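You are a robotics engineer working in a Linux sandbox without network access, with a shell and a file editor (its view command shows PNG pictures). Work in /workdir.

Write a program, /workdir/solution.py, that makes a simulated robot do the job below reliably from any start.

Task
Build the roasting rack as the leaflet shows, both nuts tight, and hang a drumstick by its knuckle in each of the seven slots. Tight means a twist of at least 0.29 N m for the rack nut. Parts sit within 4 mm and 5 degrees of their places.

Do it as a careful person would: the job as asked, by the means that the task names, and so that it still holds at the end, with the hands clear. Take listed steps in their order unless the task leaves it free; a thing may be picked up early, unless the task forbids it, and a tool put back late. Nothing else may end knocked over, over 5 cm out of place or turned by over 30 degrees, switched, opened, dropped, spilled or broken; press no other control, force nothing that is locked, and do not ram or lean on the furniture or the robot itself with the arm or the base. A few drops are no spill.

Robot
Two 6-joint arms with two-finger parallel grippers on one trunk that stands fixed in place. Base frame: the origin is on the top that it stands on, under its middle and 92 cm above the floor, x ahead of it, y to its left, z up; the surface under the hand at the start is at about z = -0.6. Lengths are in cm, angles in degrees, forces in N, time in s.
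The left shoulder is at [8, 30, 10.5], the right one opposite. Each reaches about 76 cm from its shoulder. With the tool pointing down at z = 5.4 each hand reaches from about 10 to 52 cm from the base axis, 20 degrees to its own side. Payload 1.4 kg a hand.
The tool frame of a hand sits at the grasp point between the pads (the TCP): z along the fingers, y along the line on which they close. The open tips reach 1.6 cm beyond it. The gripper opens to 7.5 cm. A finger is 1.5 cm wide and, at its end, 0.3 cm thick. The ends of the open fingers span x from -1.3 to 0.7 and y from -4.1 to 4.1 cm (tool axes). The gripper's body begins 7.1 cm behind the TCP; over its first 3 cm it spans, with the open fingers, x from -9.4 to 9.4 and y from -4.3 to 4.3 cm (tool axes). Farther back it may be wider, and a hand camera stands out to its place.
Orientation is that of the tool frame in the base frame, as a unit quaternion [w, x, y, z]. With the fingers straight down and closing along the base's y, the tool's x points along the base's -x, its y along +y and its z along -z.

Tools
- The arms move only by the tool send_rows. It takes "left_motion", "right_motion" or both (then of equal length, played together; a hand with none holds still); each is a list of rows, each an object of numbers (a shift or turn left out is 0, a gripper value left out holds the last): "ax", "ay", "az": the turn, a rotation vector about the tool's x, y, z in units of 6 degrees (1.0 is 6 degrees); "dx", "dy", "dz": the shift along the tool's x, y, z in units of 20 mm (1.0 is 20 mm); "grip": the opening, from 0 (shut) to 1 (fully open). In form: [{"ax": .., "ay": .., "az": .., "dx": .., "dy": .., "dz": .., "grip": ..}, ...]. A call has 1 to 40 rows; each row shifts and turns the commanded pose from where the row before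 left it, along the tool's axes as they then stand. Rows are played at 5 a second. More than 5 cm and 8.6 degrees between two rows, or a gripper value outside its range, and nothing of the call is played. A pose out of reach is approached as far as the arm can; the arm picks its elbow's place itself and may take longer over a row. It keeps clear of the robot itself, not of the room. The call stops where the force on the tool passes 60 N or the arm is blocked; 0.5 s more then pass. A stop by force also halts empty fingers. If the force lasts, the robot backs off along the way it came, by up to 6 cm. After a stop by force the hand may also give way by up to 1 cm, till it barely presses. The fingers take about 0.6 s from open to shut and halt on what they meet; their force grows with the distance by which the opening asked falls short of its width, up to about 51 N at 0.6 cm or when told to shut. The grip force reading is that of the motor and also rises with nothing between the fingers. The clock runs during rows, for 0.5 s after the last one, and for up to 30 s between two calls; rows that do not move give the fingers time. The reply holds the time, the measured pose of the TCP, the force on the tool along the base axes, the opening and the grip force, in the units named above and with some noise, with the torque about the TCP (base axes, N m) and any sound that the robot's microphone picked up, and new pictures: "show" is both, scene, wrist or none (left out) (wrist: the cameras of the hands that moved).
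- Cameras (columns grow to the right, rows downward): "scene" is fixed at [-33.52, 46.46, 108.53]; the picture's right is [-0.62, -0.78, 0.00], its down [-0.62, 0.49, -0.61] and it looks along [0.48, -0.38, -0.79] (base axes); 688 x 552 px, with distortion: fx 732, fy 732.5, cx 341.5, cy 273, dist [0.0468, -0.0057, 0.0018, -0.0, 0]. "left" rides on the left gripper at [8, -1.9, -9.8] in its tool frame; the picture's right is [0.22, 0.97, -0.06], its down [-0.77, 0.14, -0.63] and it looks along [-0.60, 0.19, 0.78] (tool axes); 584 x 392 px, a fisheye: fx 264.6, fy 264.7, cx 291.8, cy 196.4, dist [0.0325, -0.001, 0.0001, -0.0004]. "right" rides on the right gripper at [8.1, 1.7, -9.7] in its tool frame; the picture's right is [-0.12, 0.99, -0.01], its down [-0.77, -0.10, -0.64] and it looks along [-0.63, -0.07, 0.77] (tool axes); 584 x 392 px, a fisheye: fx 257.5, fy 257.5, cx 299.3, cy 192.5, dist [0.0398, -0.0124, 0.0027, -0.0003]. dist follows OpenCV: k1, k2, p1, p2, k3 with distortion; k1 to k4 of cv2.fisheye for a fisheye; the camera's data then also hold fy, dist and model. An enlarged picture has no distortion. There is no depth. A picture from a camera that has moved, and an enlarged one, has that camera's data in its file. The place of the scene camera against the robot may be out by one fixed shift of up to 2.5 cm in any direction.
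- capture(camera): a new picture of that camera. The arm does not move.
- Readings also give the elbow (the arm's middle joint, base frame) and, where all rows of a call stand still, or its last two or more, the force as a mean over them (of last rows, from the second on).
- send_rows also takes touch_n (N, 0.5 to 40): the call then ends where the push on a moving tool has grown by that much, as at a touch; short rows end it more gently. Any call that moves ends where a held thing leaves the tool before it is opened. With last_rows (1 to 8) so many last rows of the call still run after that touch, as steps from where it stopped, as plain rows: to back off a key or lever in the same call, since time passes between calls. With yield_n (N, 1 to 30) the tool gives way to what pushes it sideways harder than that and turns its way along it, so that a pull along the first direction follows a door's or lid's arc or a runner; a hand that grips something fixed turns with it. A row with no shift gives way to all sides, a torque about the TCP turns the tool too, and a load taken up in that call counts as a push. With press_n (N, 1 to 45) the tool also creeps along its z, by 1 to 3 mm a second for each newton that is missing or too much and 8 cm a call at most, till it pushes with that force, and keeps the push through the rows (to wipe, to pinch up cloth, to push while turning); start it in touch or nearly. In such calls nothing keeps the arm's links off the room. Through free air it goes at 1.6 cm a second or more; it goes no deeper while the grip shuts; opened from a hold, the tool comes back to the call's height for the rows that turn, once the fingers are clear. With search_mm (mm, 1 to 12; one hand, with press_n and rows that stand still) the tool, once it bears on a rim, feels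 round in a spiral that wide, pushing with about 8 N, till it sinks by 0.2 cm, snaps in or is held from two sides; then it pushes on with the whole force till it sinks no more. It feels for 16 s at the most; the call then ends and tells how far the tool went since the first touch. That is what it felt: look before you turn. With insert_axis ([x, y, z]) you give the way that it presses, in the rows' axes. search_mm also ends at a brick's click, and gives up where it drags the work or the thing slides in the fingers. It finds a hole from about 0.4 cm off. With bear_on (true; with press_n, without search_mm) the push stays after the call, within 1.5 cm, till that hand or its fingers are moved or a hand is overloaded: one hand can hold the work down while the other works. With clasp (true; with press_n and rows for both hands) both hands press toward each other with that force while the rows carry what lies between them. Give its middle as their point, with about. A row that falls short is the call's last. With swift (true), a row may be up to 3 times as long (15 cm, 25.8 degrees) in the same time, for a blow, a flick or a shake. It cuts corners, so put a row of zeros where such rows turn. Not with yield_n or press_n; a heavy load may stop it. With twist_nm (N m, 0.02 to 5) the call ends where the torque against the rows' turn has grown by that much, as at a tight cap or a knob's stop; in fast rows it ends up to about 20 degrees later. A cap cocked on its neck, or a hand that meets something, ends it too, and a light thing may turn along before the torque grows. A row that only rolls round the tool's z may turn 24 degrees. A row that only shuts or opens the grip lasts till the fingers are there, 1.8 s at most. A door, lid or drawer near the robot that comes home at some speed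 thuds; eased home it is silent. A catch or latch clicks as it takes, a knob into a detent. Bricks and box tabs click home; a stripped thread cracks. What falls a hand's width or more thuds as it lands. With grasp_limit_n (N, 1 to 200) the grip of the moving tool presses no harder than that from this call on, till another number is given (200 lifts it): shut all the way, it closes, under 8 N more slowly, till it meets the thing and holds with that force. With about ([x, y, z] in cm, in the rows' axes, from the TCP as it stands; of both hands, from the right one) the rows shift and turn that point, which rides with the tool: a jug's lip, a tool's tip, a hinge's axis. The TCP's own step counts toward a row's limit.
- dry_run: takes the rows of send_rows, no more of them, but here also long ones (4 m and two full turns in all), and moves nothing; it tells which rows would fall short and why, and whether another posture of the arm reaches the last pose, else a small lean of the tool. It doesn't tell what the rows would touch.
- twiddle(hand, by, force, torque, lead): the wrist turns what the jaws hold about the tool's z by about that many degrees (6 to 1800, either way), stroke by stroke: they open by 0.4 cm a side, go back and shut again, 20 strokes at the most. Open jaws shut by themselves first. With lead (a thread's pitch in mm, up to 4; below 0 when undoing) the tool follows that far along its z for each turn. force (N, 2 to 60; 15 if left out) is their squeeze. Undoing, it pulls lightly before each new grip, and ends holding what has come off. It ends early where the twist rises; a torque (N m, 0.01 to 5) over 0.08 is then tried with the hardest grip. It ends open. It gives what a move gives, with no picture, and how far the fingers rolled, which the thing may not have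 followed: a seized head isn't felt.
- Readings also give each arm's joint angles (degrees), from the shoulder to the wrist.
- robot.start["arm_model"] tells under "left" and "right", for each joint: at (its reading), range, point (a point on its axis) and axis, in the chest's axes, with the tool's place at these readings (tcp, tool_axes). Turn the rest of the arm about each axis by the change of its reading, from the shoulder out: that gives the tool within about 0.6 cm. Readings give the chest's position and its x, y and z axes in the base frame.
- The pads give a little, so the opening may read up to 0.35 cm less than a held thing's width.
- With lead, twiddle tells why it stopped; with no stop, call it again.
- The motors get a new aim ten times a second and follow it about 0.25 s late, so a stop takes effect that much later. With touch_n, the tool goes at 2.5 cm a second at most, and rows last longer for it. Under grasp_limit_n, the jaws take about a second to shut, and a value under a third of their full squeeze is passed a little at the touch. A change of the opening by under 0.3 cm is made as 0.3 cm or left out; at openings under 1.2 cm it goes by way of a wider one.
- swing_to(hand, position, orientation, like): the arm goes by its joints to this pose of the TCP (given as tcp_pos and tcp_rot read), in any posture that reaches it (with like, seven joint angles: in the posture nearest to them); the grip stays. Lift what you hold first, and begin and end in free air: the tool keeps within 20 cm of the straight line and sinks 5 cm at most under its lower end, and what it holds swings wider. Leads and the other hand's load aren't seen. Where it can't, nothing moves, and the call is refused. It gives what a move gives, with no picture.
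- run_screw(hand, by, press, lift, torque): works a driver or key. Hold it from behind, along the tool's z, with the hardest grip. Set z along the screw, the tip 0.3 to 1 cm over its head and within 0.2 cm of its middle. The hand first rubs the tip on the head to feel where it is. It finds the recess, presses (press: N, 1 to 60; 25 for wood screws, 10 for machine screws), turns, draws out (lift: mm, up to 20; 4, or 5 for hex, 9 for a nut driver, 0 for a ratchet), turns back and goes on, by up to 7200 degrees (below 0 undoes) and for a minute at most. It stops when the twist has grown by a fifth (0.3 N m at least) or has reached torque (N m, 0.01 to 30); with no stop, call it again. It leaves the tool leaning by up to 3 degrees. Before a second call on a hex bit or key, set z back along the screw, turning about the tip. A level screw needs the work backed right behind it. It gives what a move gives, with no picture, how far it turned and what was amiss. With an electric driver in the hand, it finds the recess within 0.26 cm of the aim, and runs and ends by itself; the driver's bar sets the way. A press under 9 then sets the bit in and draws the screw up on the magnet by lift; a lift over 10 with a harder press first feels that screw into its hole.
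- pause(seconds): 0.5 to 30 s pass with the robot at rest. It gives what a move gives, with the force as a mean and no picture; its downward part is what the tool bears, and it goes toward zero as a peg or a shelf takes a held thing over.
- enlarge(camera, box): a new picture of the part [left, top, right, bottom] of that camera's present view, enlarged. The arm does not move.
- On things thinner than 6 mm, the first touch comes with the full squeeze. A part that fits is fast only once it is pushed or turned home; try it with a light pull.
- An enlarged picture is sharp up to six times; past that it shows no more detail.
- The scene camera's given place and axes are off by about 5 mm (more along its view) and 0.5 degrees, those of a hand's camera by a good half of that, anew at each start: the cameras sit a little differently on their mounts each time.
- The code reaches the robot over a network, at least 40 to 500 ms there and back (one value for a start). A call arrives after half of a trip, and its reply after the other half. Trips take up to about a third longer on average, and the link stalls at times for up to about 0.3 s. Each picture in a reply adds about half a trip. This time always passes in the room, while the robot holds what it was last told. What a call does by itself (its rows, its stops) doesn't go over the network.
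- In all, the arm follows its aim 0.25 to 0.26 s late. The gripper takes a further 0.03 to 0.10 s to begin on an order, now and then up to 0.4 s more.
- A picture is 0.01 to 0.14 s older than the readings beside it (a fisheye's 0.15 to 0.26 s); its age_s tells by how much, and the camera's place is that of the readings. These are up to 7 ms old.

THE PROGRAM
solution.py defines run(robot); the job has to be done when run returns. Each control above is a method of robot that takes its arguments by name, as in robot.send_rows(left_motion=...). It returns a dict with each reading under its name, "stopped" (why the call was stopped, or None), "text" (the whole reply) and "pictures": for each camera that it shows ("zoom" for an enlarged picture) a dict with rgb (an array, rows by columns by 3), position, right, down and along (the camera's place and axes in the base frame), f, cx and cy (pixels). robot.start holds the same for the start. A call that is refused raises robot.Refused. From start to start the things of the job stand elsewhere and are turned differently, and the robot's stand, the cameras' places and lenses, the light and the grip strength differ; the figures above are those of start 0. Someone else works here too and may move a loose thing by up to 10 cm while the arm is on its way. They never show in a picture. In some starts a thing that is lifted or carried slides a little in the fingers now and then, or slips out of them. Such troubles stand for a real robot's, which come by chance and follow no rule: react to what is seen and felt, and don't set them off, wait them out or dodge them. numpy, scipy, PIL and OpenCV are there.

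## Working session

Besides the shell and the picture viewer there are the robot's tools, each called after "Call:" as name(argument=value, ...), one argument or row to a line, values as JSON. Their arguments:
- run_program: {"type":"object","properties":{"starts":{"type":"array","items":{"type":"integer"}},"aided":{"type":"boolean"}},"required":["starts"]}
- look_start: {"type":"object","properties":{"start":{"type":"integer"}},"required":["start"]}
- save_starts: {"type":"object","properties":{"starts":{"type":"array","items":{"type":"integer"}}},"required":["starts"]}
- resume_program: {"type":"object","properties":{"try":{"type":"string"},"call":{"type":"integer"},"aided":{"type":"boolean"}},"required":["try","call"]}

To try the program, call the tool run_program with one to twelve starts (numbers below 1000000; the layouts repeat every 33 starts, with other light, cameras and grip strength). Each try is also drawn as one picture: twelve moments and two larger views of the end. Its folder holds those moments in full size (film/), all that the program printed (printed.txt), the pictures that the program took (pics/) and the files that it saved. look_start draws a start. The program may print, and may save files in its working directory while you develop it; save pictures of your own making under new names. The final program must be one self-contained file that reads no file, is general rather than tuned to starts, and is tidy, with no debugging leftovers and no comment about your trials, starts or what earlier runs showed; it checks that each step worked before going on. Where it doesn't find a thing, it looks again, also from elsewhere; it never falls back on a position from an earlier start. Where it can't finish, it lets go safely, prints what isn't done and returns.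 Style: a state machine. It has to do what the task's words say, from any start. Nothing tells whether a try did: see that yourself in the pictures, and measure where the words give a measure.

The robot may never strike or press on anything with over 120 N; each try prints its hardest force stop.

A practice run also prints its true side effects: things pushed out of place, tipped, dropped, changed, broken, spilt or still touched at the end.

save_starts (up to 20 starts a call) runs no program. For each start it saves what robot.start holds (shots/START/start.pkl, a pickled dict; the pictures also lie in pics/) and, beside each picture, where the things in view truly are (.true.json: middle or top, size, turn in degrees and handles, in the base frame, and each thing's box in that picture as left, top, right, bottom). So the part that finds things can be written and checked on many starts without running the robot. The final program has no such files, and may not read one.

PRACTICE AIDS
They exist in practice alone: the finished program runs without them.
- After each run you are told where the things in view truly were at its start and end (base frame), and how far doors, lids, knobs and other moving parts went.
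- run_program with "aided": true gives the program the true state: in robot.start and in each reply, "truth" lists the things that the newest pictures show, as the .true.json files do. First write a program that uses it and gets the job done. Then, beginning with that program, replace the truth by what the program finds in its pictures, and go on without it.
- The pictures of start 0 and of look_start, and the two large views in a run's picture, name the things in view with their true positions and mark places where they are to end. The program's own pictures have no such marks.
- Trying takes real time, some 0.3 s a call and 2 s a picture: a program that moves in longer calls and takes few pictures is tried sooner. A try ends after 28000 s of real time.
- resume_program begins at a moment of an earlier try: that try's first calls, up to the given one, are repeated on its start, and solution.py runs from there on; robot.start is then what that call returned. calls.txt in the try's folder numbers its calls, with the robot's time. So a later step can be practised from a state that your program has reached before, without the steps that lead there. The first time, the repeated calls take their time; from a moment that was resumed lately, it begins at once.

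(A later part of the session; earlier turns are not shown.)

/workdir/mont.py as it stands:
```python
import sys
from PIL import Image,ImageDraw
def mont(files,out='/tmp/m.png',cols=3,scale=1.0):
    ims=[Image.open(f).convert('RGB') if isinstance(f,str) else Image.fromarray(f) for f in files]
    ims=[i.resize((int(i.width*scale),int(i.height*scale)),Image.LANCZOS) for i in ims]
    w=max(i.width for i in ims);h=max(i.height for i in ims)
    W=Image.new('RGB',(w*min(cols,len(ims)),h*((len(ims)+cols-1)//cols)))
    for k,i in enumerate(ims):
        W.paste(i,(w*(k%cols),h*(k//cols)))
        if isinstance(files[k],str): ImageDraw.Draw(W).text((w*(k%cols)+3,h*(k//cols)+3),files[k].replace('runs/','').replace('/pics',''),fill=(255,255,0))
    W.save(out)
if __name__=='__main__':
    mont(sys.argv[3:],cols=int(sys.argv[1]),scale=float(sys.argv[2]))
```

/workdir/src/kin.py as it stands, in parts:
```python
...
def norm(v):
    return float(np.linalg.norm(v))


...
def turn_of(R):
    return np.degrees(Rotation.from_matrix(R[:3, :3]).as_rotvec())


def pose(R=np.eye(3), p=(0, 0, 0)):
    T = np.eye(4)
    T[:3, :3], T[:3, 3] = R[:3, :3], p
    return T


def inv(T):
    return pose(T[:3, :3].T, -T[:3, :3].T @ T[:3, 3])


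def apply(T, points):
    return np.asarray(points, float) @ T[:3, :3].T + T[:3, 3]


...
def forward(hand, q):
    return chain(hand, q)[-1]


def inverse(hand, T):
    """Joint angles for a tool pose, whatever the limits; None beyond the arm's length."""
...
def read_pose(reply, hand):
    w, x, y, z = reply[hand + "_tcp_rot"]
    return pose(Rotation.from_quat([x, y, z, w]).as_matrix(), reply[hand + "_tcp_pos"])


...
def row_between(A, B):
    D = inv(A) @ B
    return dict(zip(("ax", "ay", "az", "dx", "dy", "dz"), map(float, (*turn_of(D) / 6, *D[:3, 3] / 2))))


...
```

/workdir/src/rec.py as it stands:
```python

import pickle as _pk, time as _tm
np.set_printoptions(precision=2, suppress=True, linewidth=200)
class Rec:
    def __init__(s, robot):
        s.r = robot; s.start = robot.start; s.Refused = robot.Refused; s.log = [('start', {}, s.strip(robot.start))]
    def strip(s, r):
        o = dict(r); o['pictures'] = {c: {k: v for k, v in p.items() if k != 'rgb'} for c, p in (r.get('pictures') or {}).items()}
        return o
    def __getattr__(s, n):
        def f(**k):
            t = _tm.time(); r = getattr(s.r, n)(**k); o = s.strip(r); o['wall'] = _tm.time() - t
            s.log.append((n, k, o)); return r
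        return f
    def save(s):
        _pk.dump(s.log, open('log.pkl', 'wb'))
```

```bash
cd /workdir; d=$(ls -d runs/* | tail -1); ls $d $d/pics; cat $d/out.txt; python3 mont.py 3 1 $(ls $d/pics/*.png | tail -n +4)
```

```text
runs/004_start0:
calls.txt
film
film.png
log.pkl
out.txt
pics
printed.txt
solution.py

runs/004_start0/pics:
000_left.json
000_left.png
000_right.json
000_right.png
000_scene.json
000_scene.png
090_right.json
090_right.png
091_zoom.json
091_zoom.png
092_zoom.json
092_zoom.png
093_zoom.json
093_zoom.png
094_zoom.json
094_zoom.png
095_zoom.json
095_zoom.png
096_right.json
096_right.png
fk [ 39.69 -29.48  12.34] [ 39.69 -29.52  12.36] [ 0.57 25.53 73.72 81.78  0.35 -0.56] [ 0.6 25.5 73.8 81.7  0.4 -0.6]
zero t 0.8 err [0.   0.03 0.  ] [0. 0. 0.] dq [ 0.04  0.   -0.    0.    0.   -0.04] F [0.8, 1.1, -0.5] [0.04, -0.02, 0.01] None 0.62
clock: 0.8
left_tcp_pos: [39.61, 29.46, 12.74]
left_tcp_rot: [-0.005, 0.001, 1.0, -0.004]
left_wrist_force: [-0.2, -0.3, -0.2]
left_mean force: [0.17, -0.78, 0.13]
left_ft_torque: [-0.01, -0.01, -0.02]
left_opening: 7.51
left_finger_force: 0.1
left_joint angles: [0.6, 25.0, 0.0, 73.6, 82.1, 89.5, 0.5]
left_elbow: [19.21, 29.91, 34.39]
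right_tcp_pos: [39.69, -29.49, 12.36]
right_tcp_rot: [-0.009, 0.0, 1.0, 0.003]
right_wrist_force: [0.8, 1.1, -0.5]
right_mean force: [0.03, -0.1, 0.2]
right_ft_torque: [0.04, -0.02, 0.01]
right_opening: 7.51
right_finger_force: 0.0
right_joint angles: [0.6, 25.5, 0.0, 73.8, 81.7, 89.6, 0.6]
right_elbow: [19.41, -29.88, 34.29]
right joints allow a turn about the tool's z of: [120.0, -120.0]
chest position: [0.0, 0.01, 10.5]
chest axes: [[1.0, 0.0, 0.0], [0.0, 1.0, 0.0], [0.0, 0.0, 1.0]]
x-8 t 1.8 err [-0.01  0.09 -0.11] [-0.    0.46  0.  ] dq [ 0.17  0.4  -0.12  0.17  0.01 -0.16] F [1.9, -1.4, 0.4] [-0.02, -0.03, 0.04] None 0.76
zero t 2.6 err [-0.14  0.07 -0.18] [0.11 0.57 0.  ] dq [ 0.07  0.23  0.26  0.08  0.12 -0.07] F [2.0, -0.3, 0.4] [-0.01, -0.01, 0.0] None 0.56
zero t 3.4 err [-0.14  0.07 -0.18] [0.11 0.57 0.  ] dq [ 0.07  0.23  0.26  0.08  0.12 -0.07] F [2.4, -0.6, 1.0] [0.0, 0.0, 0.01] None 0.55
zero t 4.2 err [-0.14  0.07 -0.18] [0.11 0.57 0.  ] dq [ 0.07  0.23  0.26  0.08  0.12 -0.07] F [2.6, -0.7, 0.1] [0.0, 0.02, -0.01] None 0.59
y-5 t 5.2 err [-0.4   0.35 -0.14] [ 0.23  0.46 -0.  ] dq [ 0.45 -0.53  1.01  0.    0.17 -0.45] F [-2.5, 1.9, -1.0] [0.01, 0.0, -0.01] None 0.79
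zero t 6.0 err [-0.39  0.3  -0.12] [ 0.23  0.46 -0.  ] dq [ 0.36 -0.49  0.92  0.05  0.17 -0.36] F [-1.2, 0.5, -0.9] [-0.01, -0.01, -0.05] None 2.25
zero t 6.8 err [-0.39  0.3  -0.12] [ 0.23  0.46 -0.  ] dq [ 0.36 -0.49  0.92  0.05  0.17 -0.36] F [-2.3, 0.3, -1.6] [-0.02, 0.0, -0.03] None 0.56
[0. 1. 0.] t 7.6 err [-0.32  0.19 -0.06] [0.11 0.34 0.  ] dq [ 0.23 -0.42  0.69  0.09  0.07 -0.23] F [-1.8, 1.2, -1.7] [-0.01, -0.05, 0.0] None 0.58
[0. 1. 0.] t 8.4 err [-0.27  0.13 -0.03] [0.12 0.11 0.11] dq [ 0.13 -0.51  0.67 -0.03  0.1  -0.02] F [-0.6, 0.9, -1.1] [-0.01, 0.05, 0.04] None 0.56
[0. 1. 0.] t 9.2 err [-0.25  0.12 -0.02] [0.12 0.11 0.23] dq [ 0.14 -0.46  0.6  -0.    0.1   0.09] F [-1.6, 1.2, 0.1] [0.01, -0.01, 0.01] None 0.55
[0. 1. 0.] t 10.0 err [-0.24  0.05 -0.02] [0.12 0.11 0.23] dq [ 0.01 -0.42  0.55  0.    0.1   0.22] F [-0.8, -0.3, -0.4] [-0.02, 0.01, 0.04] None 0.6
[0. 1. 0.] t 10.8 err [-0.23 -0.06  0.01] [0.12 0.11 0.23] dq [-0.19 -0.37  0.42  0.08  0.09  0.42] F [-1.7, 0.4, -0.7] [0.0, -0.02, 0.03] None 0.61
[0. 1. 0.] t 11.6 err [-0.22 -0.09  0.  ] [0.12 0.11 0.11] dq [-0.26 -0.33  0.4   0.06  0.09  0.37] F [-2.2, -0.3, -1.9] [-0.01, -0.01, 0.05] None 2.14
[0. 1. 0.] t 12.4 err [-0.17 -0.12 -0.03] [0.12 0.11 0.11] dq [-0.3  -0.22  0.34  0.01  0.09  0.42] F [-1.7, 0.3, -0.6] [0.0, 0.01, 0.0] None 0.61
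[0. 1. 0.] t 13.2 err [-0.15 -0.11 -0.02] [ 0.12 -0.    0.11] dq [-0.29 -0.28  0.37 -0.07  0.11  0.4 ] F [0.7, -1.3, 0.7] [0.04, 0.0, 0.04] None 0.59
[-0. -1. -0.] t 14.0 err [-0.16 -0.02 -0.03] [0.12 0.11 0.11] dq [-0.11 -0.22  0.35  0.01  0.1   0.23] F [0.9, -0.5, 0.5] [-0.02, 0.04, 0.06] None 0.58
[-0. -1. -0.] t 14.8 err [-0.19  0.06 -0.02] [ 0.11  0.11 -0.  ] dq [ 0.01 -0.31  0.42  0.02  0.1  -0.01] F [-1.5, 0.1, -0.9] [0.01, -0.04, 0.02] None 0.56
[-0. -1. -0.] t 15.6 err [-0.18  0.11 -0.01] [ 0.11  0.11 -0.12] dq [ 0.09 -0.3   0.39  0.04  0.1  -0.2 ] F [-0.3, 0.4, -0.5] [0.0, 0.0, 0.01] None 0.58
[-0. -1. -0.] t 16.4 err [-0.18  0.18 -0.01] [ 0.11  0.11 -0.12] dq [ 0.22 -0.32  0.41  0.04  0.1  -0.33] F [-1.9, -0.1, 0.3] [0.01, -0.01, 0.0] None 0.6
[-0. -1. -0.] t 17.2 err [-0.18  0.24  0.  ] [ 0.11  0.11 -0.12] dq [ 0.33 -0.34  0.41  0.06  0.11 -0.44] F [-1.7, 1.0, -1.9] [-0.03, 0.01, -0.02] None 2.09
[-0. -1. -0.] t 18.0 err [-0.19  0.29  0.  ] [ 0.11  0.11 -0.12] dq [ 0.42 -0.38  0.46  0.05  0.11 -0.53] F [-1.7, 0.0, -0.5] [0.01, 0.02, 0.0] None 0.53
[-0. -1. -0.] t 18.8 err [-0.2   0.29 -0.01] [ 0.11  0.11 -0.12] dq [ 0.41 -0.4   0.5   0.03  0.11 -0.53] F [-1.1, 1.8, -0.9] [-0.01, -0.01, -0.02] None 0.56
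[-0. -1. -0.] t 19.6 err [-0.24  0.2  -0.01] [ 0.11  0.11 -0.12] dq [ 0.23 -0.46  0.57  0.02  0.1  -0.35] F [-0.8, 0.1, -0.8] [0.02, -0.02, -0.03] None 0.61
[1. 0. 0.] t 20.4 err [-0.31  0.19 -0.09] [ 0.11  0.11 -0.12] dq [ 0.2  -0.61  0.92 -0.19  0.1  -0.31] F [-1.4, 0.8, -1.5] [-0.01, 0.01, -0.03] None 0.6
[1. 0. 0.] t 21.2 err [-0.34  0.22 -0.06] [ 0.11  0.11 -0.12] dq [ 0.24 -0.68  0.94 -0.13  0.1  -0.36] F [-2.1, 0.6, -1.3] [0.0, 0.01, -0.04] None 0.6
[1. 0. 0.] t 21.9 err [-0.33  0.18 -0.05] [ 0.11  0.11 -0.12] dq [ 0.17 -0.65  0.88 -0.11  0.1  -0.28] F [-1.9, 1.2, -1.0] [0.0, 0.0, 0.02] None 0.57
[1. 0. 0.] t 22.7 err [-0.34  0.17 -0.04] [ 0.11  0.11 -0.12] dq [ 0.15 -0.67  0.89 -0.09  0.1  -0.26] F [-1.5, 0.8, -0.9] [-0.01, 0.05, -0.01] None 2.17
[1. 0. 0.] t 23.5 err [-0.28  0.17 -0.04] [ 0.11  0.11 -0.12] dq [ 0.17 -0.54  0.74 -0.07  0.1  -0.28] F [-2.2, 0.6, -0.6] [-0.02, -0.03, 0.01] None 0.55
[1. 0. 0.] t 24.3 err [-0.19  0.13 -0.05] [ 0.11  0.   -0.12] dq [ 0.11 -0.43  0.62 -0.17  0.12 -0.22] F [-2.4, 0.4, -0.6] [0.0, -0.01, 0.02] None 0.54
[1. 0. 0.] t 25.1 err [-0.29  0.13 -0.05] [ 0.11  0.   -0.12] dq [ 0.08 -0.65  0.87 -0.21  0.12 -0.19] F [-1.7, 0.4, -0.3] [-0.05, -0.02, 0.0] None 0.54
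[1. 0. 0.] t 25.9 err [-0.29  0.15 -0.06] [ 0.11  0.   -0.  ] dq [ 0.13 -0.66  0.91 -0.23  0.12 -0.13] F [-0.7, 0.3, -1.0] [-0.01, -0.01, 0.01] None 0.57
[-1. -0. -0.] t 26.7 err [-0.19  0.12 -0.03] [ 0.11  0.   -0.  ] dq [ 0.11 -0.44  0.58 -0.13  0.12 -0.11] F [-1.6, 0.0, -1.8] [0.03, -0.03, -0.02] None 0.59
[-1. -0. -0.] t 27.5 err [-0.09  0.1  -0.03] [ 0.11  0.   -0.12] dq [ 0.08 -0.21  0.31 -0.09  0.12 -0.19] F [-0.2, 0.0, -1.2] [0.01, -0.01, 0.0] None 0.59
[-1. -0. -0.] t 28.3 err [-0.    0.1  -0.02] [ 0.11 -0.11 -0.12] dq [ 0.1  -0.12  0.16 -0.14  0.13 -0.21] F [0.8, 0.0, -1.3] [-0.03, -0.05, 0.0] None 2.14
[-1. -0. -0.] t 29.1 err [ 0.11  0.1  -0.02] [ 0.11 -0.11 -0.12] dq [ 0.13  0.12 -0.12 -0.1   0.13 -0.24] F [0.8, 0.0, 0.4] [-0.01, 0.02, -0.02] None 0.59
[-1. -0. -0.] t 29.9 err [ 0.21  0.1  -0.02] [ 0.11 -0.11 -0.12] dq [ 0.15  0.34 -0.37 -0.07  0.13 -0.27] F [0.9, -0.7, 0.1] [-0.01, -0.01, -0.01] None 0.54
[-1. -0. -0.] t 30.7 err [ 0.18  0.11 -0.12] [ 0.11  0.11 -0.12] dq [ 0.18  0.48 -0.26 -0.09  0.1  -0.3 ] F [1.8, 0.9, 0.3] [0.03, -0.01, -0.03] None 0.55
[-1. -0. -0.] t 31.5 err [ 0.15  0.14 -0.13] [ 0.11  0.23 -0.11] dq [ 0.24  0.51 -0.25 -0.02  0.09 -0.35] F [2.9, 0.4, 0.5] [0.0, 0.0, -0.01] None 0.56
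[-1. -0. -0.] t 32.3 err [ 0.12  0.14 -0.13] [ 0.11  0.23 -0.11] dq [ 0.23  0.44 -0.17 -0.03  0.09 -0.34] F [2.8, -0.6, 1.0] [0.05, 0.01, -0.01] None 0.6
[0. 0. 1.] t 33.1 err [ 0.09  0.15 -0.19] [ 0.11  0.23 -0.11] dq [ 0.24  0.38  0.04 -0.18  0.09 -0.35] F [2.0, 0.3, 1.1] [-0.01, -0.02, 0.0] None 0.57
[0. 0. 1.] t 33.9 err [ 0.05  0.13 -0.29] [ 0.11  0.34 -0.11] dq [ 0.2   0.4   0.26 -0.31  0.07 -0.32] F [0.5, 0.6, -0.1] [0.01, -0.05, -0.02] None 2.16
[0. 0. 1.] t 34.8 err [ 0.    0.15 -0.37] [ 0.23  0.46 -0.  ] dq [ 0.19  0.4   0.47 -0.39  0.16 -0.19] F [-0.2, 0.3, -0.7] [0.0, -0.02, 0.0] None 0.62
[0. 0. 1.] t 35.6 err [-0.05  0.17 -0.4 ] [ 0.23  0.57 -0.  ] dq [ 0.22  0.39  0.57 -0.37  0.15 -0.22] F [-0.5, 0.3, -1.7] [0.01, -0.06, 0.0] None 0.57
[0. 0. 1.] t 36.4 err [-0.1   0.18 -0.49] [ 0.23  0.69 -0.11] dq [ 0.22  0.38  0.81 -0.48  0.13 -0.33] F [-1.1, -0.4, -0.8] [0.03, -0.03, -0.03] None 0.54
[0. 0. 1.] t 37.2 err [-0.03  0.18 -0.47] [ 0.23  0.57 -0.  ] dq [ 0.25  0.43  0.69 -0.52  0.15 -0.24] F [0.1, 0.5, -0.7] [0.03, -0.02, 0.0] None 0.54
[0. 0. 1.] t 38.0 err [-0.06  0.19 -0.52] [0.23 0.69 0.  ] dq [ 0.27  0.46  0.79 -0.54  0.13 -0.26] F [-0.7, 1.0, -1.0] [0.03, -0.05, -0.02] None 0.53
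[0. 0. 1.] t 38.8 err [-0.05  0.19 -0.62] [0.23 0.69 0.  ] dq [ 0.27  0.48  1.   -0.76  0.13 -0.27] F [-0.3, 1.0, -1.1] [0.02, -0.01, -0.01] None 0.56
[-0. -0. -1.] t 39.6 err [-0.03  0.19 -0.53] [ 0.23  0.57 -0.  ] dq [ 0.27  0.42  0.84 -0.66  0.15 -0.26] F [2.2, -0.6, -0.2] [0.01, -0.04, -0.04] None 2.02
[-0. -0. -1.] t 40.4 err [-0.03  0.19 -0.44] [ 0.23  0.57 -0.  ] dq [ 0.27  0.42  0.63 -0.45  0.15 -0.26] F [-0.5, 0.2, -1.1] [-0.01, -0.04, -0.03] None 0.57
[-0. -0. -1.] t 41.3 err [-0.01  0.19 -0.35] [ 0.23  0.57 -0.  ] dq [ 0.27  0.47  0.37 -0.24  0.15 -0.27] F [-0.3, -0.1, -0.3] [0.01, 0.0, -0.02] None 0.6
[-0. -0. -1.] t 42.1 err [-0.01  0.17 -0.24] [ 0.23  0.57 -0.  ] dq [ 0.23  0.47  0.11  0.01  0.15 -0.23] F [-0.2, 0.3, 0.6] [0.0, 0.0, -0.01] None 0.55
[-0. -0. -1.] t 42.9 err [ 0.    0.19 -0.15] [ 0.23  0.46 -0.  ] dq [ 0.26  0.39 -0.01  0.11  0.16 -0.26] F [0.5, 0.2, 0.3] [-0.03, 0.0, 0.02] None 0.56
[-0. -0. -1.] t 43.7 err [ 0.06  0.15 -0.03] [ 0.23  0.34 -0.  ] dq [ 0.2   0.42 -0.35  0.3   0.18 -0.2 ] F [2.2, 0.0, 1.1] [0.02, 0.03, 0.01] None 0.56
[-0. -0. -1.] t 44.5 err [ 0.02  0.16 -0.07] [ 0.23  0.34 -0.  ] dq [ 0.21  0.34 -0.16  0.2   0.18 -0.2 ] F [1.5, 0.8, -0.5] [0.01, 0.03, 0.0] None 0.55
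[-0. -0. -1.] t 45.3 err [0.02 0.16 0.03] [ 0.23  0.34 -0.  ] dq [ 0.21  0.33 -0.38  0.42  0.18 -0.2 ] F [1.2, -1.0, 0.9] [0.01, 0.03, 0.0] None 0.95
roll t 46.1 err [0.02 0.19 0.02] [0.13 0.34 0.54] dq [ 0.4   0.29 -0.32  0.38  0.08  0.15] F [1.1, 0.1, 0.6] [-0.02, 0.02, 0.03] None 0.55
roll t 46.9 err [0.03 0.27 0.03] [0.15 0.45 0.51] dq [ 0.54  0.39 -0.43  0.5   0.08 -0.03] F [0.7, 0.7, 0.6] [0.02, 0.0, 0.03] None 0.56
roll t 47.9 err [0.03 0.31 0.03] [0.27 0.44 0.71] dq [ 0.58  0.39 -0.42  0.51  0.2   0.13] F [1.0, 0.2, 0.2] [0.03, 0.03, 0.03] None 0.65
roll t 48.7 err [0.02 0.26 0.03] [0.29 0.43 0.79] dq [ 0.49  0.38 -0.41  0.51  0.21  0.31] F [1.6, -0.2, 0.9] [0.02, 0.05, 0.03] None 0.57
roll t 49.5 err [0.01 0.15 0.02] [0.19 0.44 0.76] dq [ 0.33  0.38 -0.4   0.48  0.1   0.43] F [1.4, 0.3, 0.4] [0.04, 0.04, 0.01] None 0.56
roll t 50.3 err [0.01 0.16 0.02] [ 0.17  0.44 -0.13] dq [ 0.23  0.39 -0.41  0.48  0.1  -0.35] F [1.5, 0.5, 0.7] [0.04, 0.05, 0.02] None 0.57
roll t 51.1 err [ 0.02  0.1  -0.05] [ 0.15  0.33 -0.32] dq [ 0.09  0.34 -0.21  0.22  0.1  -0.41] F [0.4, 0.3, 1.4] [0.02, 0.03, 0.02] None 1.95
roll t 51.9 err [ 0.02  0.05 -0.06] [ 0.25  0.33 -0.29] dq [-0.05  0.37 -0.22  0.22  0.2  -0.24] F [1.8, -0.5, 1.1] [0.02, 0.06, -0.01] None 0.56
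roll t 52.7 err [ 0.01  0.07 -0.06] [ 0.24  0.34 -0.38] dq [-0.02  0.35 -0.19  0.22  0.19 -0.35] F [1.0, -0.3, -0.5] [0.04, 0.01, -0.06] None 0.6
roll t 53.5 err [ 0.05  0.06 -0.07] [ 0.11  0.35 -0.8 ] dq [-0.03  0.44 -0.27  0.19  0.07 -0.77] F [-1.1, -0.2, 0.5] [0.03, 0.04, -0.03] None 0.58
ax t 54.3 err [ 0.02 -0.01 -0.15] [ 0.54  0.34 -0.59] dq [-0.36  0.45 -0.11  0.08  0.49 -0.22] F [0.6, -0.4, -0.2] [0.02, 0.0, 0.01] None 0.54
ax t 55.0 err [-0.01 -0.09 -0.14] [ 0.62  0.57 -0.26] dq [-0.5   0.61 -0.28  0.31  0.53  0.25] F [0.6, -0.1, -0.1] [0.04, 0.0, 0.01] None 0.54
ax t 55.8 err [ 0.07 -0.09 -0.13] [ 0.36  0.45 -0.16] dq [-0.34  0.64 -0.36  0.21  0.3   0.19] F [2.4, -1.0, 1.0] [0.05, 0.03, 0.05] None 0.52
ax t 56.6 err [ 0.01 -0.04 -0.13] [ 0.68  0.57 -0.06] dq [-0.41  0.63 -0.33  0.33  0.6   0.36] F [2.4, -0.7, 0.7] [0.03, 0.0, 0.05] None 1.8
ax t 57.5 err [ 0.02 -0.04 -0.13] [ 0.41  0.57 -0.07] dq [-0.27  0.62 -0.32  0.3   0.35  0.2 ] F [2.1, -0.4, 0.6] [0.01, 0.02, 0.0] None 0.56
ax t 58.3 err [-0.04 -0.   -0.13] [ 0.1   0.46 -0.05] dq [-0.04  0.35 -0.02  0.14  0.05 -0.01] F [1.1, -0.8, 0.2] [0.05, -0.01, -0.05] None 0.55
ax t 59.0 err [-0.06  0.16 -0.14] [-0.21  0.45 -0.15] dq [ 0.4   0.24  0.14  0.08 -0.25 -0.56] F [1.0, 0.4, 0.7] [-0.05, 0.02, 0.02] None 0.55
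ax t 59.9 err [-0.08  0.11 -0.16] [-0.06  0.34 -0.25] dq [ 0.2   0.12  0.3  -0.07 -0.1  -0.46] F [1.3, 0.6, -0.5] [0.02, -0.02, -0.02] None 0.56
ax t 60.6 err [-0.1   0.14 -0.18] [-0.38  0.34 -0.24] dq [ 0.42  0.02  0.45 -0.18 -0.41 -0.67] F [-0.7, 0.4, -1.2] [-0.02, 0.01, -0.02] None 0.56
ax t 61.5 err [-0.1   0.15 -0.19] [-0.23  0.23 -0.23] dq [ 0.36 -0.07  0.56 -0.29 -0.25 -0.59] F [-1.5, 0.3, 0.6] [-0.06, 0.02, -0.06] None 0.56
pause t 63.0 err [-0.09  0.15 -0.19] [-0.35  0.23 -0.23] dq [ 0.42 -0.07  0.55 -0.31 -0.36 -0.65] F [-0.9, 1.2, -1.7] [0.0, -0.01, 0.01] None 2.48
clock: 63.0
left_tcp_pos: [39.61, 29.46, 12.74]
left_tcp_rot: [-0.005, 0.001, 1.0, -0.004]
left_wrist_force: [0.7, 0.5, 0.4]
left_mean force: [-0.14, 0.07, -0.14]
left_ft_torque: [0.0, -0.01, 0.01]
left_opening: 7.51
left_finger_force: 0.0
left_joint angles: [0.6, 25.0, 0.0, 73.6, 82.1, 89.5, 0.5]
left_elbow: [19.21, 29.89, 34.4]
right_tcp_pos: [31.6, -34.37, 12.17]
right_tcp_rot: [-0.011, 0.002, 1.0, 0.0]
right_wrist_force: [-0.9, 1.2, -1.7]
right_mean force: [-0.73, 0.33, -0.88]
right_ft_torque: [0.0, -0.01, 0.01]
right_opening: 7.51
right_finger_force: 0.1
right_joint angles: [-8.3, 7.9, 0.0, 97.2, 76.2, 90.2, -8.0]
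right_elbow: [11.6, -30.8, 36.69]
chest position: [0.0, 0.01, 10.5]
chest axes: [[1.0, 0.0, 0.0], [0.0, 1.0, 0.0], [0.0, 0.0, 1.0]]
right hand would fall short: row 1 (row 1: joint 4 at its end (1 is at the shoulder); short by 15.2 cm and 0.0 degrees; no clear posture reaches the last pose from here)
taken ['stopped', 'text', 'taken', 'pictures']
1.56 times; it has an f, cx and cy of its own {'zoom': {'position': array([ 23.65, -32.69,  22.09]), 'right': array([0.13, 0.99, 0.01]), 'down': array([ 0.78, -0.11,  0.62]), 'along': array([ 0.61, -0.07, -0.79]), 'f': 401.2, 'cx': 290.1, 'cy': 379.8, 'age_s': 0.228}}
5.32 times; it has an f, cx and cy of its own {'zoom': {'position': array([ 23.65, -32.69,  22.09]), 'right': array([0.13, 0.99, 0.01]), 'down': array([ 0.78, -0.11,  0.62]), 'along': array([ 0.61, -0.07, -0.79]), 'f': 1369.3, 'cx': 687.0, 'cy': 401.6, 'age_s': 0.258}}
0.53 times; it has an f, cx and cy of its own {'zoom': {'position': array([ 23.65, -32.69,  22.09]), 'right': array([0.13, 0.99, 0.01]), 'down': array([ 0.78, -0.11,  0.62]), 'along': array([ 0.61, -0.07, -0.79]), 'f': 136.1, 'cx': 291.8, 'cy': 291.8, 'age_s': 0.255}}
1.20 times; it has an f, cx and cy of its own {'zoom': {'position': array([ 23.65, -32.69,  22.09]), 'right': array([0.13, 0.99, 0.01]), 'down': array([ 0.78, -0.11,  0.62]), 'along': array([ 0.61, -0.07, -0.79]), 'f': 309.7, 'cx': -80.3, 'cy': 664.0, 'age_s': 0.239}}
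2.40 times; it has an f, cx and cy of its own {'zoom': {'position': array([ 23.65, -32.69,  22.09]), 'right': array([0.13, 0.99, 0.01]), 'down': array([ 0.78, -0.11,  0.62]), 'along': array([ 0.61, -0.07, -0.79]), 'f': 617.5, 'cx': 289.6, 'cy': 565.6, 'age_s': 0.236}}
clock: 65.2
left_tcp_pos: [39.61, 29.46, 12.74]
left_tcp_rot: [-0.005, 0.001, 1.0, -0.004]
left_wrist_force: [0.1, -0.3, 0.3]
left_mean force: [-0.11, 0.1, 0.07]
left_ft_torque: [-0.03, 0.04, -0.01]
left_opening: 7.51
left_finger_force: 0.0
left_joint angles: [0.6, 25.0, 0.0, 73.6, 82.1, 89.5, 0.5]
left_elbow: [19.21, 29.89, 34.4]
right_tcp_pos: [31.59, -34.48, 12.16]
right_tcp_rot: [-0.01, 0.0, 1.0, 0.001]
right_wrist_force: [-1.1, 0.6, -0.5]
right_mean force: [-0.19, 0.4, -0.33]
right_ft_torque: [-0.02, 0.0, -0.04]
right_opening: 0.0
right_finger_force: 39.0
right_joint angles: [-8.5, 7.9, 0.0, 97.2, 76.2, 90.1, -8.5]
right_elbow: [11.6, -30.8, 36.69]
right joints allow a turn about the tool's z of: [130.0, -110.0]
chest position: [0.0, 0.01, 10.5]
chest axes: [[1.0, 0.0, 0.0], [0.0, 1.0, 0.0], [0.0, 0.0, 1.0]]
```

View /tmp/m.png

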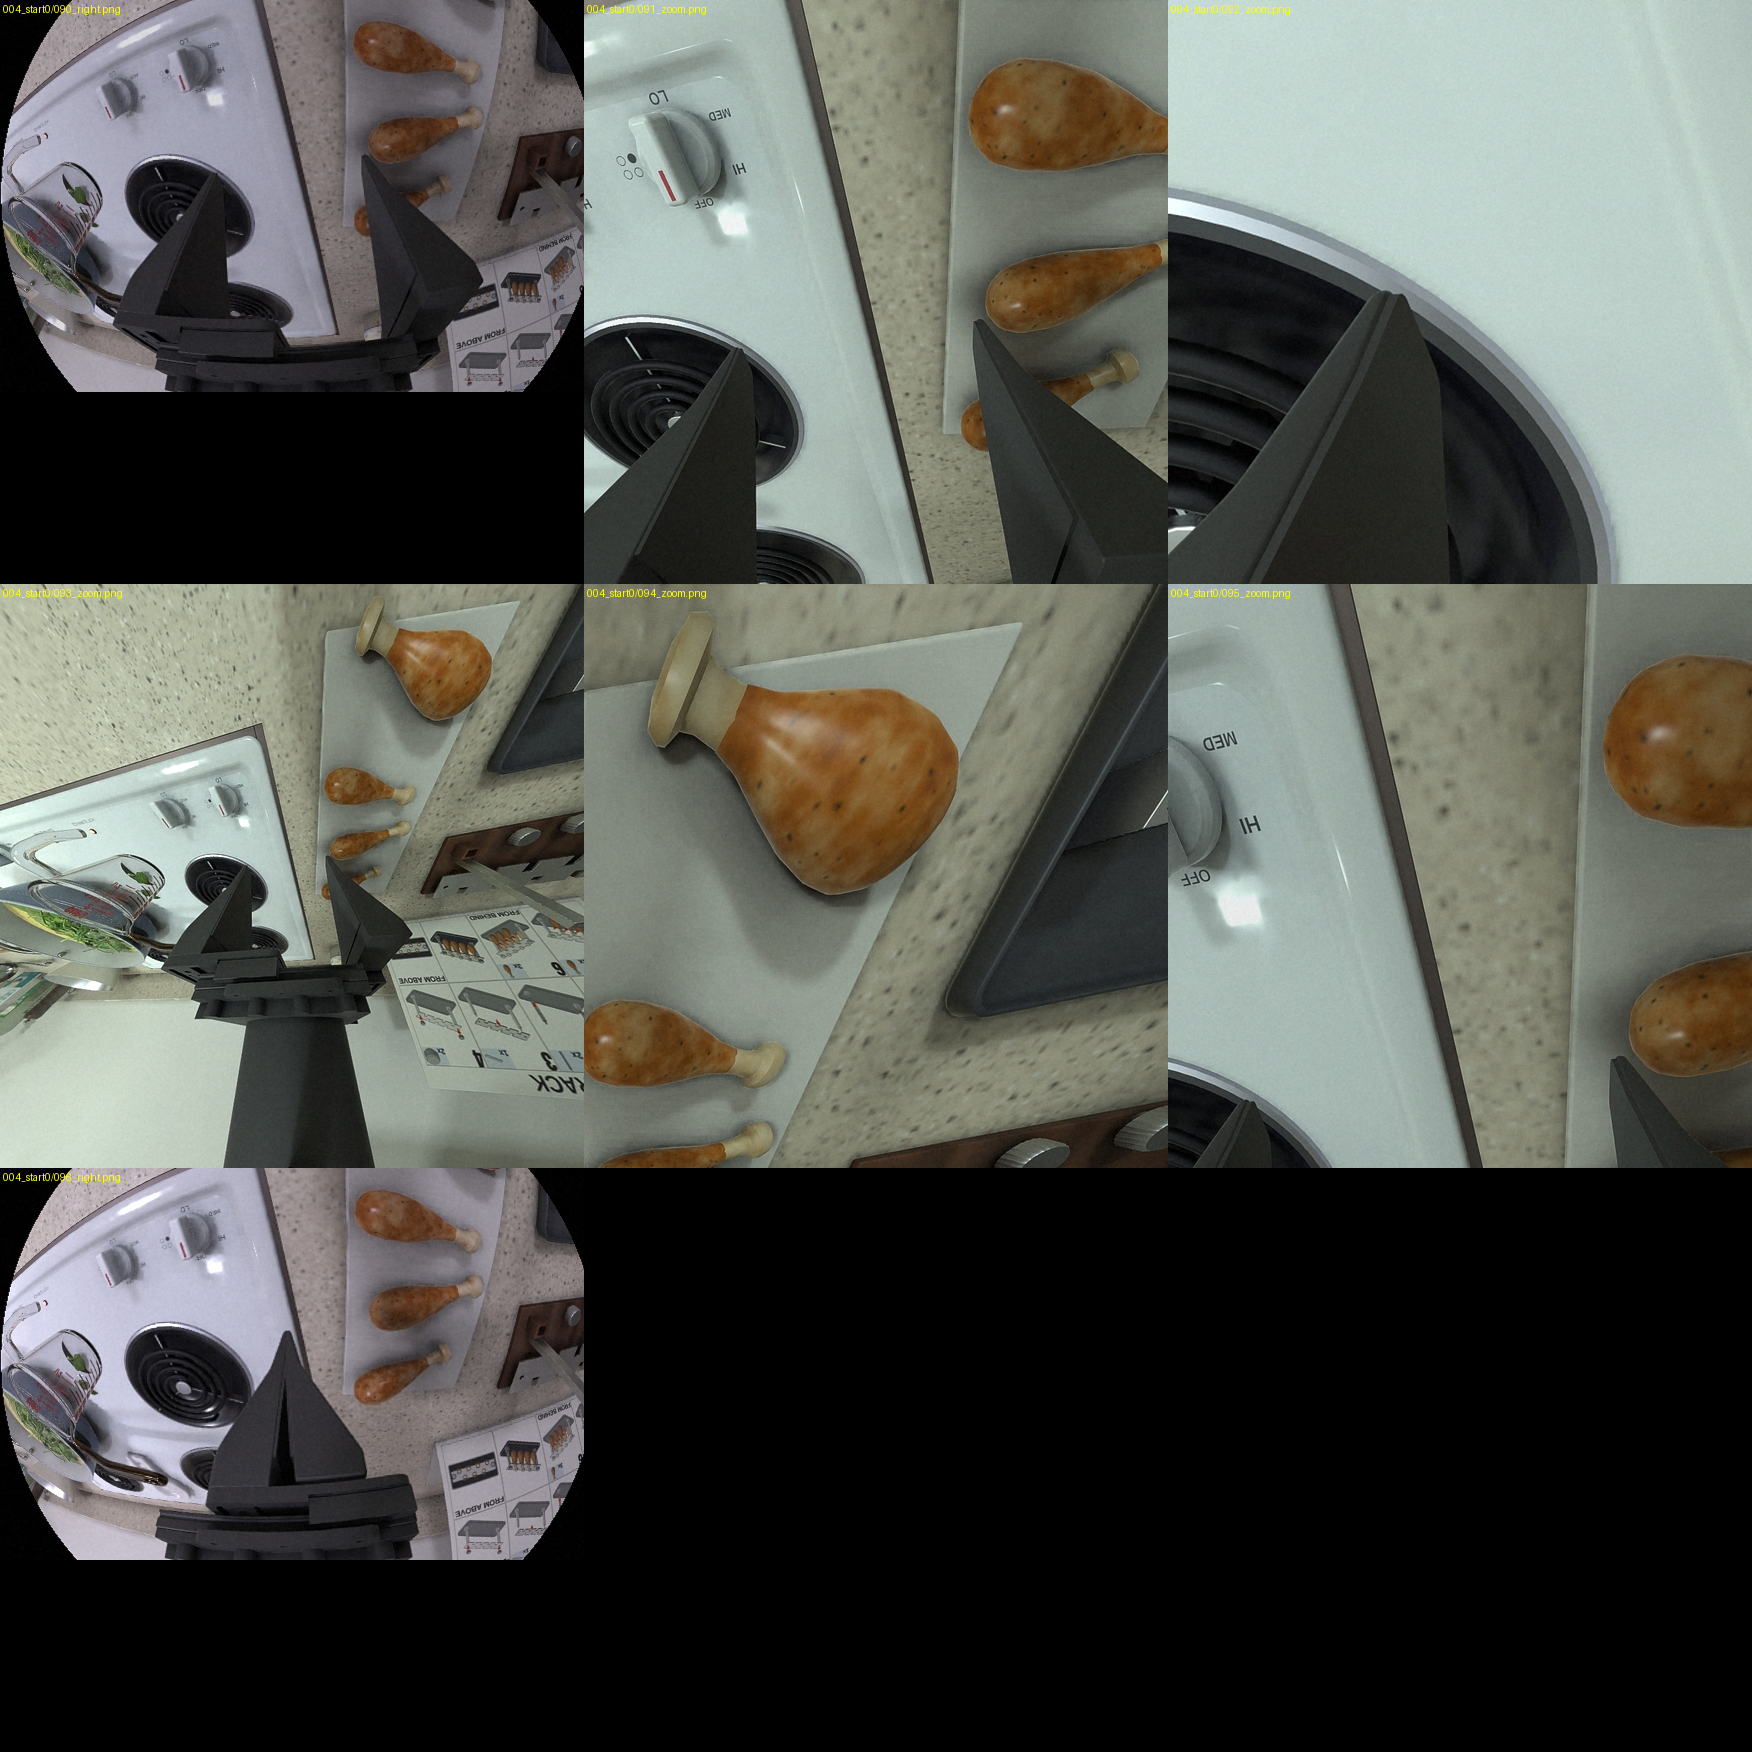

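```bash
cd /workdir; python3 -c "
import pickle
L=pickle.load(open('runs/004_start0/log.pkl','rb'))
for n,k,r in L[-8:]: print(n,round(r['wall'],2),r.get('taken'))
print(L[-2][2]['pictures']['zoom']['right'].tolist(),L[-2][2]['pictures']['zoom']['position'].tolist())
"; python3 -c "
from PIL import Image;import glob
for f in sorted(glob.glob('/workdir/runs/004_start0/pics/09*.png')): print(f,Image.open(f).size)"
```

```text
dry_run 0.12 None
capture 0.76 
enlarge 0.75 None
enlarge 0.64 None
enlarge 0.7 None
enlarge 0.62 None
enlarge 0.64 None
send_rows 6.57 None
[0.1293, 0.9916, 0.0112] [23.65, -32.69, 22.09]
/workdir/runs/004_start0/pics/090_right.png (584, 392)
/workdir/runs/004_start0/pics/091_zoom.png (584, 584)
/workdir/runs/004_start0/pics/092_zoom.png (584, 584)
/workdir/runs/004_start0/pics/093_zoom.png (584, 584)
/workdir/runs/004_start0/pics/094_zoom.png (584, 584)
/workdir/runs/004_start0/pics/095_zoom.png (584, 584)
/workdir/runs/004_start0/pics/096_right.png (584, 392)
```

```bash
cd /workdir; cat > src/cam0.py <<'E'

def zoom_box(lens, centre, half):
    """Box of the fisheye picture whose enlargement shows the square of that centre and half width (tangents)."""
    K = np.array([[lens["f"], 0, lens["cx"]], [0, lens["fy"], lens["cy"]], [0, 0, 1.0]])
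    dist = np.array(lens["dist"], float)
    rows, cols = lens["rgb"].shape[:2]
    angles = np.linspace(0, 1.45, 200)
    radii = angles * (1 + sum(k * angles ** (2 * i + 2) for i, k in enumerate(dist)))
    def misfit(b):
        d = np.array([[(u - K[0, 2]) / K[0, 0], (v - K[1, 2]) / K[1, 1]]
                      for u in (b[0], (b[0] + b[2]) / 2, b[2]) for v in (b[1], (b[1] + b[3]) / 2, b[3])])
        r = np.linalg.norm(d, axis=1) + 1e-9
        t = d * (np.tan(np.interp(r, radii, angles)) / r)[:, None]
        lo, hi = t.min(0), t.max(0)
        return np.r_[(lo + hi) / 2 - centre, (hi - lo).max() / 2 - half, 0.03 * ((hi - lo) / 2 - half)]
    c = cv2.fisheye.distortPoints(np.array([[centre]], float), K, dist)[0, 0]
    c = np.clip(c, 30, [cols - 30, rows - 30])
    box = lambda p: np.r_[p[:2], np.minimum(p[:2] + p[2:], [cols, rows])]
    fit = optimize.least_squares(lambda p: misfit(box(p)), np.r_[c - 25, 50, 50],
                                 bounds=([0, 0, 20, 20], [cols - 20, rows - 20, cols, rows]), max_nfev=30)
    return [int(round(v)) for v in box(fit.x)]
E
cat > src/e2.py <<'E'

def run(robot):
    robot = Rec(robot); out=open('out.txt','w')
    def P(*a): print(*a,file=out,flush=True)
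    rng=np.random.default_rng(1)
    try:
        h='right'
        r=robot.start; lens=r['pictures'][h]
        C=read_pose(r,h)
        E=inv(C)@pose(np.c_[lens['right'],lens['down'],lens['along']],lens['position'])
        def play(L,**k):
            nonlocal C
            L=[C]+L; rows=[row_between(a,b) for a,b in zip(L,L[1:])]
            for i in range(0,len(rows),40): r=robot.send_rows(**{h+'_motion':rows[i:i+40]},**k)
            C=L[-1]; robot.log[-1][2]['cmd']=C; return r
        def jpath(q0,q1):
            for n in range(1,80):
                L=[forward(h,q0+(q1-q0)*k/n) for k in range(n+1)]
                if all(norm(a[:3,3]-b[:3,3])<4.5 and norm(turn_of(inv(a)@b))<8 for a,b in zip(L,L[1:])): return L[1:]
        def ok(T):
            p=T[:3,3]; cam=(T@E)[:3,3]; b=apply(T,[-6,0,-8])
            return 12<p[0]<42 and -45<p[1]<8 and all(x[2]>(7 if x[1]<-22 or x[0]<22 else 19) for x in (p,cam-3*Z,b-3*Z))
        n=0
        while n<45:
            q0=inverse(h,C)
            q=np.array([rng.uniform(0,75),rng.uniform(-15,50),rng.uniform(60,125),0,rng.uniform(-35,35),rng.uniform(-110,110)])
            q[3]=180-q[1]-q[2]+rng.uniform(-45,10)
            if n%3==2: q=q0+rng.normal(0,2,6)
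            if q[3]>86 or abs(q[5])>116: continue
            if not ok(forward(h,q)): continue
            L=jpath(q0,q)
            if not all(ok(T) for T in L[1:]): continue
            dith=[]
            if n%2: dith=[forward(h,q+a*np.array([1,1,-1.4,0.8,0.8,1])) for a in (0,0,1.0,1.0,-.8,-.8,.6,.6,-.45,-.45,.3,.3,-.15,0)]
            r=play(L+dith+[L[-1]]*2)
            T=read_pose(r,h)
            P(n,q,'dq',inverse(h,T)-q,T[:3,3]-C[:3,3],r['stopped'])
            cam=T@E; tgt=0.6*cam[:3,3]+0.4*np.array([28,-8,0]); tgt[2]=0
            d=apply(inv(cam),tgt); c=np.clip(d[:2]/max(d[2],1),-0.5,0.5); c[1]=min(c[1],-0.4)
            robot.enlarge(camera=h,box=zoom_box(lens,c,0.85))
            n+=1
    finally:
        robot.save()
E
cat src/kin.py src/cam0.py src/rec.py src/e2.py > solution.py
```

```text
(no output)
```

Call:
run_program(
  starts=[0,5,28],
)

```text
start 0: the program ran to its end; ended at 192 s after 91 calls; force stops 0; side effects: none; picture: runs/005_start0/film.png
truly, at the start (base frame, cm): drip tray middle [19.9, 4.0, 0.8], turned -86.0 degrees; rack post middle [35.7, 14.2, 7.4], turned 99.0 degrees; rack post middle [40.1, -5.6, 7.4], turned 109.0 degrees; slotted rail middle [44.0, 5.9, 1.4], turned 98.0 degrees; chicken drumstick middle [19.0, 28.9, 1.7], turned -3.0 degrees; chicken drumstick middle [26.0, 29.9, 1.7], turned -157.0 degrees; chicken drumstick middle [33.1, 27.6, 1.7], turned -6.0 degrees; chicken drumstick middle [18.7, -21.8, 1.8], turned -28.0 degrees; chicken drumstick middle [27.4, -24.1, 1.8], turned 166.0 degrees; chicken drumstick middle [34.1, -22.9, 1.8], turned -168.0 degrees; chicken drumstick middle [42.5, -24.4, 1.8], turned -156.0 degrees; rack nut middle [35.1, 6.3, 1.0], turned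 -66.0 degrees; rack nut middle [36.4, 0.5, 1.0], turned 43.0 degrees; long chicken board middle [31.5, -22.6, -0.2], turned -93.0 degrees; short chicken board middle [26.0, 28.3, -0.3], turned -86.0 degrees; front left burner knob middle [26.5, -43.4, 0.1], turned to 0.0 degrees (shut 0.0, open 180.0)
truly, at the end (base frame, cm): drip tray middle [19.9, 4.0, 0.8], turned -86.0 degrees; rack post middle [35.7, 14.2, 7.4], turned 99.0 degrees; rack post middle [40.1, -5.6, 7.4], turned 109.0 degrees; slotted rail middle [44.0, 5.9, 1.4], turned 98.0 degrees; chicken drumstick middle [19.0, 28.9, 1.7], turned -3.0 degrees; chicken drumstick middle [26.0, 29.9, 1.7], turned -157.0 degrees; chicken drumstick middle [33.1, 27.6, 1.7], turned -6.0 degrees; chicken drumstick middle [18.7, -21.8, 1.8], turned -28.0 degrees; chicken drumstick middle [27.4, -24.1, 1.8], turned 166.0 degrees; chicken drumstick middle [34.1, -22.9, 1.8], turned -168.0 degrees; chicken drumstick middle [42.5, -24.4, 1.8], turned -156.0 degrees; rack nut middle [35.1, 6.3, 1.0], turned -66.0 degrees; rack nut middle [36.4, 0.5, 1.0], turned 43.0 degrees; short chicken board middle [26.0, 28.3, -0.3], turned -86.0 degrees; kettle switch middle [30.3, 48.0, 3.2], turned to 0.0 degrees (shut 0.0, open 14.0); kettle middle [39.8, 51.1, 10.7], turned -86.0 degrees
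truly, parts that move: front left burner knob turns from 0 (shut) to 180 (open) degrees: 0 at the start, 0 to 0 on the way, 0 at the end; back left burner knob turns from 0 (shut) to 180 (open) degrees: 0 at the start, 0 to 0 on the way, 0 at the end; kettle switch turns from 0 (shut) to 14 (open) degrees: 0 at the start, 0 to 0 on the way, 0 at the end

start 5: the program ran to its end; ended at 195 s after 91 calls; force stops 0; side effects: none; picture: runs/005_start5/film.png
truly, at the start (base frame, cm): drip tray middle [23.4, -0.7, 0.9], turned -84.0 degrees; rack post middle [34.3, 15.0, 7.5], turned 90.0 degrees; rack post middle [36.6, -7.1, 7.5], turned 87.0 degrees; slotted rail middle [42.3, 4.2, 1.5], turned 97.0 degrees; chicken drumstick middle [20.7, 26.2, 1.8], turned -174.0 degrees; chicken drumstick middle [28.3, 27.0, 1.8], turned -174.0 degrees; chicken drumstick middle [35.8, 27.8, 1.8], turned -174.0 degrees; chicken drumstick middle [19.8, -27.0, 1.9], turned 168.0 degrees; chicken drumstick middle [29.1, -23.6, 1.9], turned 19.0 degrees; chicken drumstick middle [35.8, -25.1, 1.9], turned -164.0 degrees; chicken drumstick middle [42.7, -24.5, 1.9], turned -139.0 degrees; rack nut middle [36.2, 7.9, 1.1], turned -62.0 degrees; rack nut middle [33.6, -1.9, 1.1], turned -139.0 degrees; long chicken board middle [31.6, -24.4, -0.1], turned -83.0 degrees; short chicken board middle [28.3, 27.1, -0.2], turned -84.0 degrees; kettle switch middle [31.4, 46.4, 3.3], turned to 0.0 degrees (shut 0.0, open 14.0)
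truly, at the end (base frame, cm): drip tray middle [23.4, -0.7, 0.9], turned -84.0 degrees; rack post middle [34.3, 15.0, 7.5], turned 90.0 degrees; rack post middle [36.6, -7.1, 7.5], turned 87.0 degrees; slotted rail middle [42.3, 4.2, 1.5], turned 97.0 degrees; chicken drumstick middle [20.7, 26.2, 1.8], turned -174.0 degrees; chicken drumstick middle [28.3, 27.0, 1.8], turned -174.0 degrees; chicken drumstick middle [35.8, 27.8, 1.8], turned -174.0 degrees; chicken drumstick middle [19.8, -27.0, 1.9], turned 168.0 degrees; chicken drumstick middle [29.1, -23.6, 1.9], turned 19.0 degrees; chicken drumstick middle [35.8, -25.1, 1.9], turned -164.0 degrees; chicken drumstick middle [42.7, -24.5, 1.9], turned -139.0 degrees; rack nut middle [36.2, 7.9, 1.1], turned -62.0 degrees; rack nut middle [33.6, -1.9, 1.1], turned -139.0 degrees; short chicken board middle [28.3, 27.1, -0.2], turned -84.0 degrees; kettle switch middle [31.4, 46.4, 3.3], turned to 0.0 degrees (shut 0.0, open 14.0); kettle middle [40.8, 49.4, 10.9], turned -86.0 degrees
truly, parts that move: kettle switch turns from 0 (shut) to 14 (open) degrees: 0 at the start, 0 to 0 on the way, 0 at the end; front left burner knob turns from 0 (shut) to 180 (open) degrees: 0 at the start, 0 to 0 on the way, 0 at the end

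start 28: the program ran to its end; ended at 211 s after 91 calls; force stops 0; side effects: none; picture: runs/005_start28/film.png
truly, at the start (base frame, cm): drip tray middle [22.7, -1.9, 1.2], turned -87.0 degrees; rack post middle [37.2, 9.9, 8.1], turned 96.0 degrees; rack post middle [41.8, -11.8, 8.1], turned 89.0 degrees; slotted rail middle [46.4, -1.1, 1.9], turned 98.0 degrees; chicken drumstick middle [24.1, 23.3, 2.2], turned 11.0 degrees; chicken drumstick middle [30.5, 22.4, 2.2], turned -179.0 degrees; chicken drumstick middle [37.5, 23.1, 2.2], turned 21.0 degrees; chicken drumstick middle [22.2, -28.2, 2.2], turned 13.0 degrees; chicken drumstick middle [30.8, -27.6, 2.2], turned 171.0 degrees; chicken drumstick middle [35.7, -28.4, 2.2], turned -179.0 degrees; chicken drumstick middle [42.5, -26.0, 2.2], turned -160.0 degrees; rack nut middle [37.8, 2.2, 1.3], turned -137.0 degrees; rack nut middle [38.0, -7.1, 1.3], turned 84.0 degrees; long chicken board middle [32.3, -27.0, 0.1], turned -85.0 degrees; short chicken board middle [29.2, 24.7, 0.1], turned -90.0 degrees; kettle switch middle [33.9, 43.5, 3.5], turned to 0.0 degrees (shut 0.0, open 14.0)
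truly, at the end (base frame, cm): drip tray middle [22.7, -1.9, 1.2], turned -87.0 degrees; rack post middle [37.2, 9.9, 8.1], turned 96.0 degrees; rack post middle [41.8, -11.8, 8.1], turned 89.0 degrees; slotted rail middle [46.4, -1.1, 1.9], turned 98.0 degrees; chicken drumstick middle [24.1, 23.3, 2.2], turned 11.0 degrees; chicken drumstick middle [30.5, 22.4, 2.2], turned -179.0 degrees; chicken drumstick middle [37.5, 23.1, 2.2], turned 21.0 degrees; chicken drumstick middle [22.2, -28.2, 2.2], turned 13.0 degrees; chicken drumstick middle [30.8, -27.6, 2.2], turned 171.0 degrees; chicken drumstick middle [35.7, -28.4, 2.2], turned -179.0 degrees; chicken drumstick middle [42.5, -26.0, 2.2], turned -160.0 degrees; rack nut middle [37.8, 2.2, 1.3], turned -137.0 degrees; rack nut middle [38.0, -7.1, 1.3], turned 84.0 degrees; short chicken board middle [29.2, 24.7, 0.1], turned -90.0 degrees; kettle switch middle [33.9, 43.5, 3.5], turned to 0.0 degrees (shut 0.0, open 14.0); kettle middle [43.6, 46.1, 11.1], turned -89.0 degrees
truly, parts that move: kettle switch turns from 0 (shut) to 14 (open) degrees: 0 at the start, 0 to 0 on the way, 0 at the end
```

```bash
cd /workdir; d=$(ls -d runs/* | tail -1); head -20 $d/out.txt | cut -d'd' -f2-; python3 mont.py 5 0.6 $(ls $d/pics/*zoom.png | head -10)
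```

```text
q [-0.97  0.52 -0.99  0.72  0.52  0.9 ] [ 0.15 -0.23  0.21] None
q [-0.17  0.19  0.1  -0.07 -0.03  0.03] [-0.03 -0.1  -0.13] None
q [ 0.3  -0.68 -0.29 -0.4   0.49  0.01] [0.28 0.28 0.31] None
q [ 0.24  0.25 -0.16  0.16 -0.19 -0.07] [-0.01  0.08 -0.06] None
q [-0.05 -0.52  0.68 -0.27  0.31  0.1 ] [-0.14 -0.1  -0.1 ] None
q [ 0.07 -0.35  0.6  -0.09  0.01  0.11] [-0.14 -0.13 -0.13] None
q [ 0.14  0.28  0.79 -0.59 -0.21 -0.1 ] [ 0.07  0.11 -0.44] None
q [-0.13 -0.07  0.24  0.12  0.02 -0.03] [-0.14 -0.08 -0.09] None
q [ 0.37 -0.58  0.99 -0.04 -0.28  0.36] [-0.35  0.06 -0.15] None
q [-0.11 -0.13  0.24  0.07 -0.07  0.12] [-0.09 -0.08 -0.08] None
q [ 0.07  0.01 -0.31  0.48  0.32  0.07] [-0.12  0.09  0.05] None
q [ 0.04 -0.06  0.19  0.32  0.01 -0.14] [-0.14 -0.05 -0.19] None
q [-0.31 -0.37  0.56 -0.65 -0.22 -0.39] [ 0.16 -0.19  0.02] None
q [-0.2   0.   -0.04  0.06  0.29  0.08] [ 0.01 -0.03  0.02] None
q [-0.77 -0.6   0.05  0.32 -0.15  0.04] [ 0.16 -0.53  0.26] None
q [ 0.28 -0.09  0.22 -0.37 -0.09 -0.31] [-0.04  0.14 -0.03] None
q [-0.38 -0.48  0.63 -0.22 -0.17 -0.22] [ 0.06 -0.36 -0.06] None
q [ 0.12  0.29  0.12 -0.13 -0.08 -0.02] [ 0.02  0.09 -0.27] None
q [-0.18  0.12  0.64  0.48  0.31  0.29] [-0.1  -0.3  -0.59] None
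q [-0.05 -0.05  0.1   0.19  0.13  0.1 ] [-0.09 -0.04 -0.03] None
```

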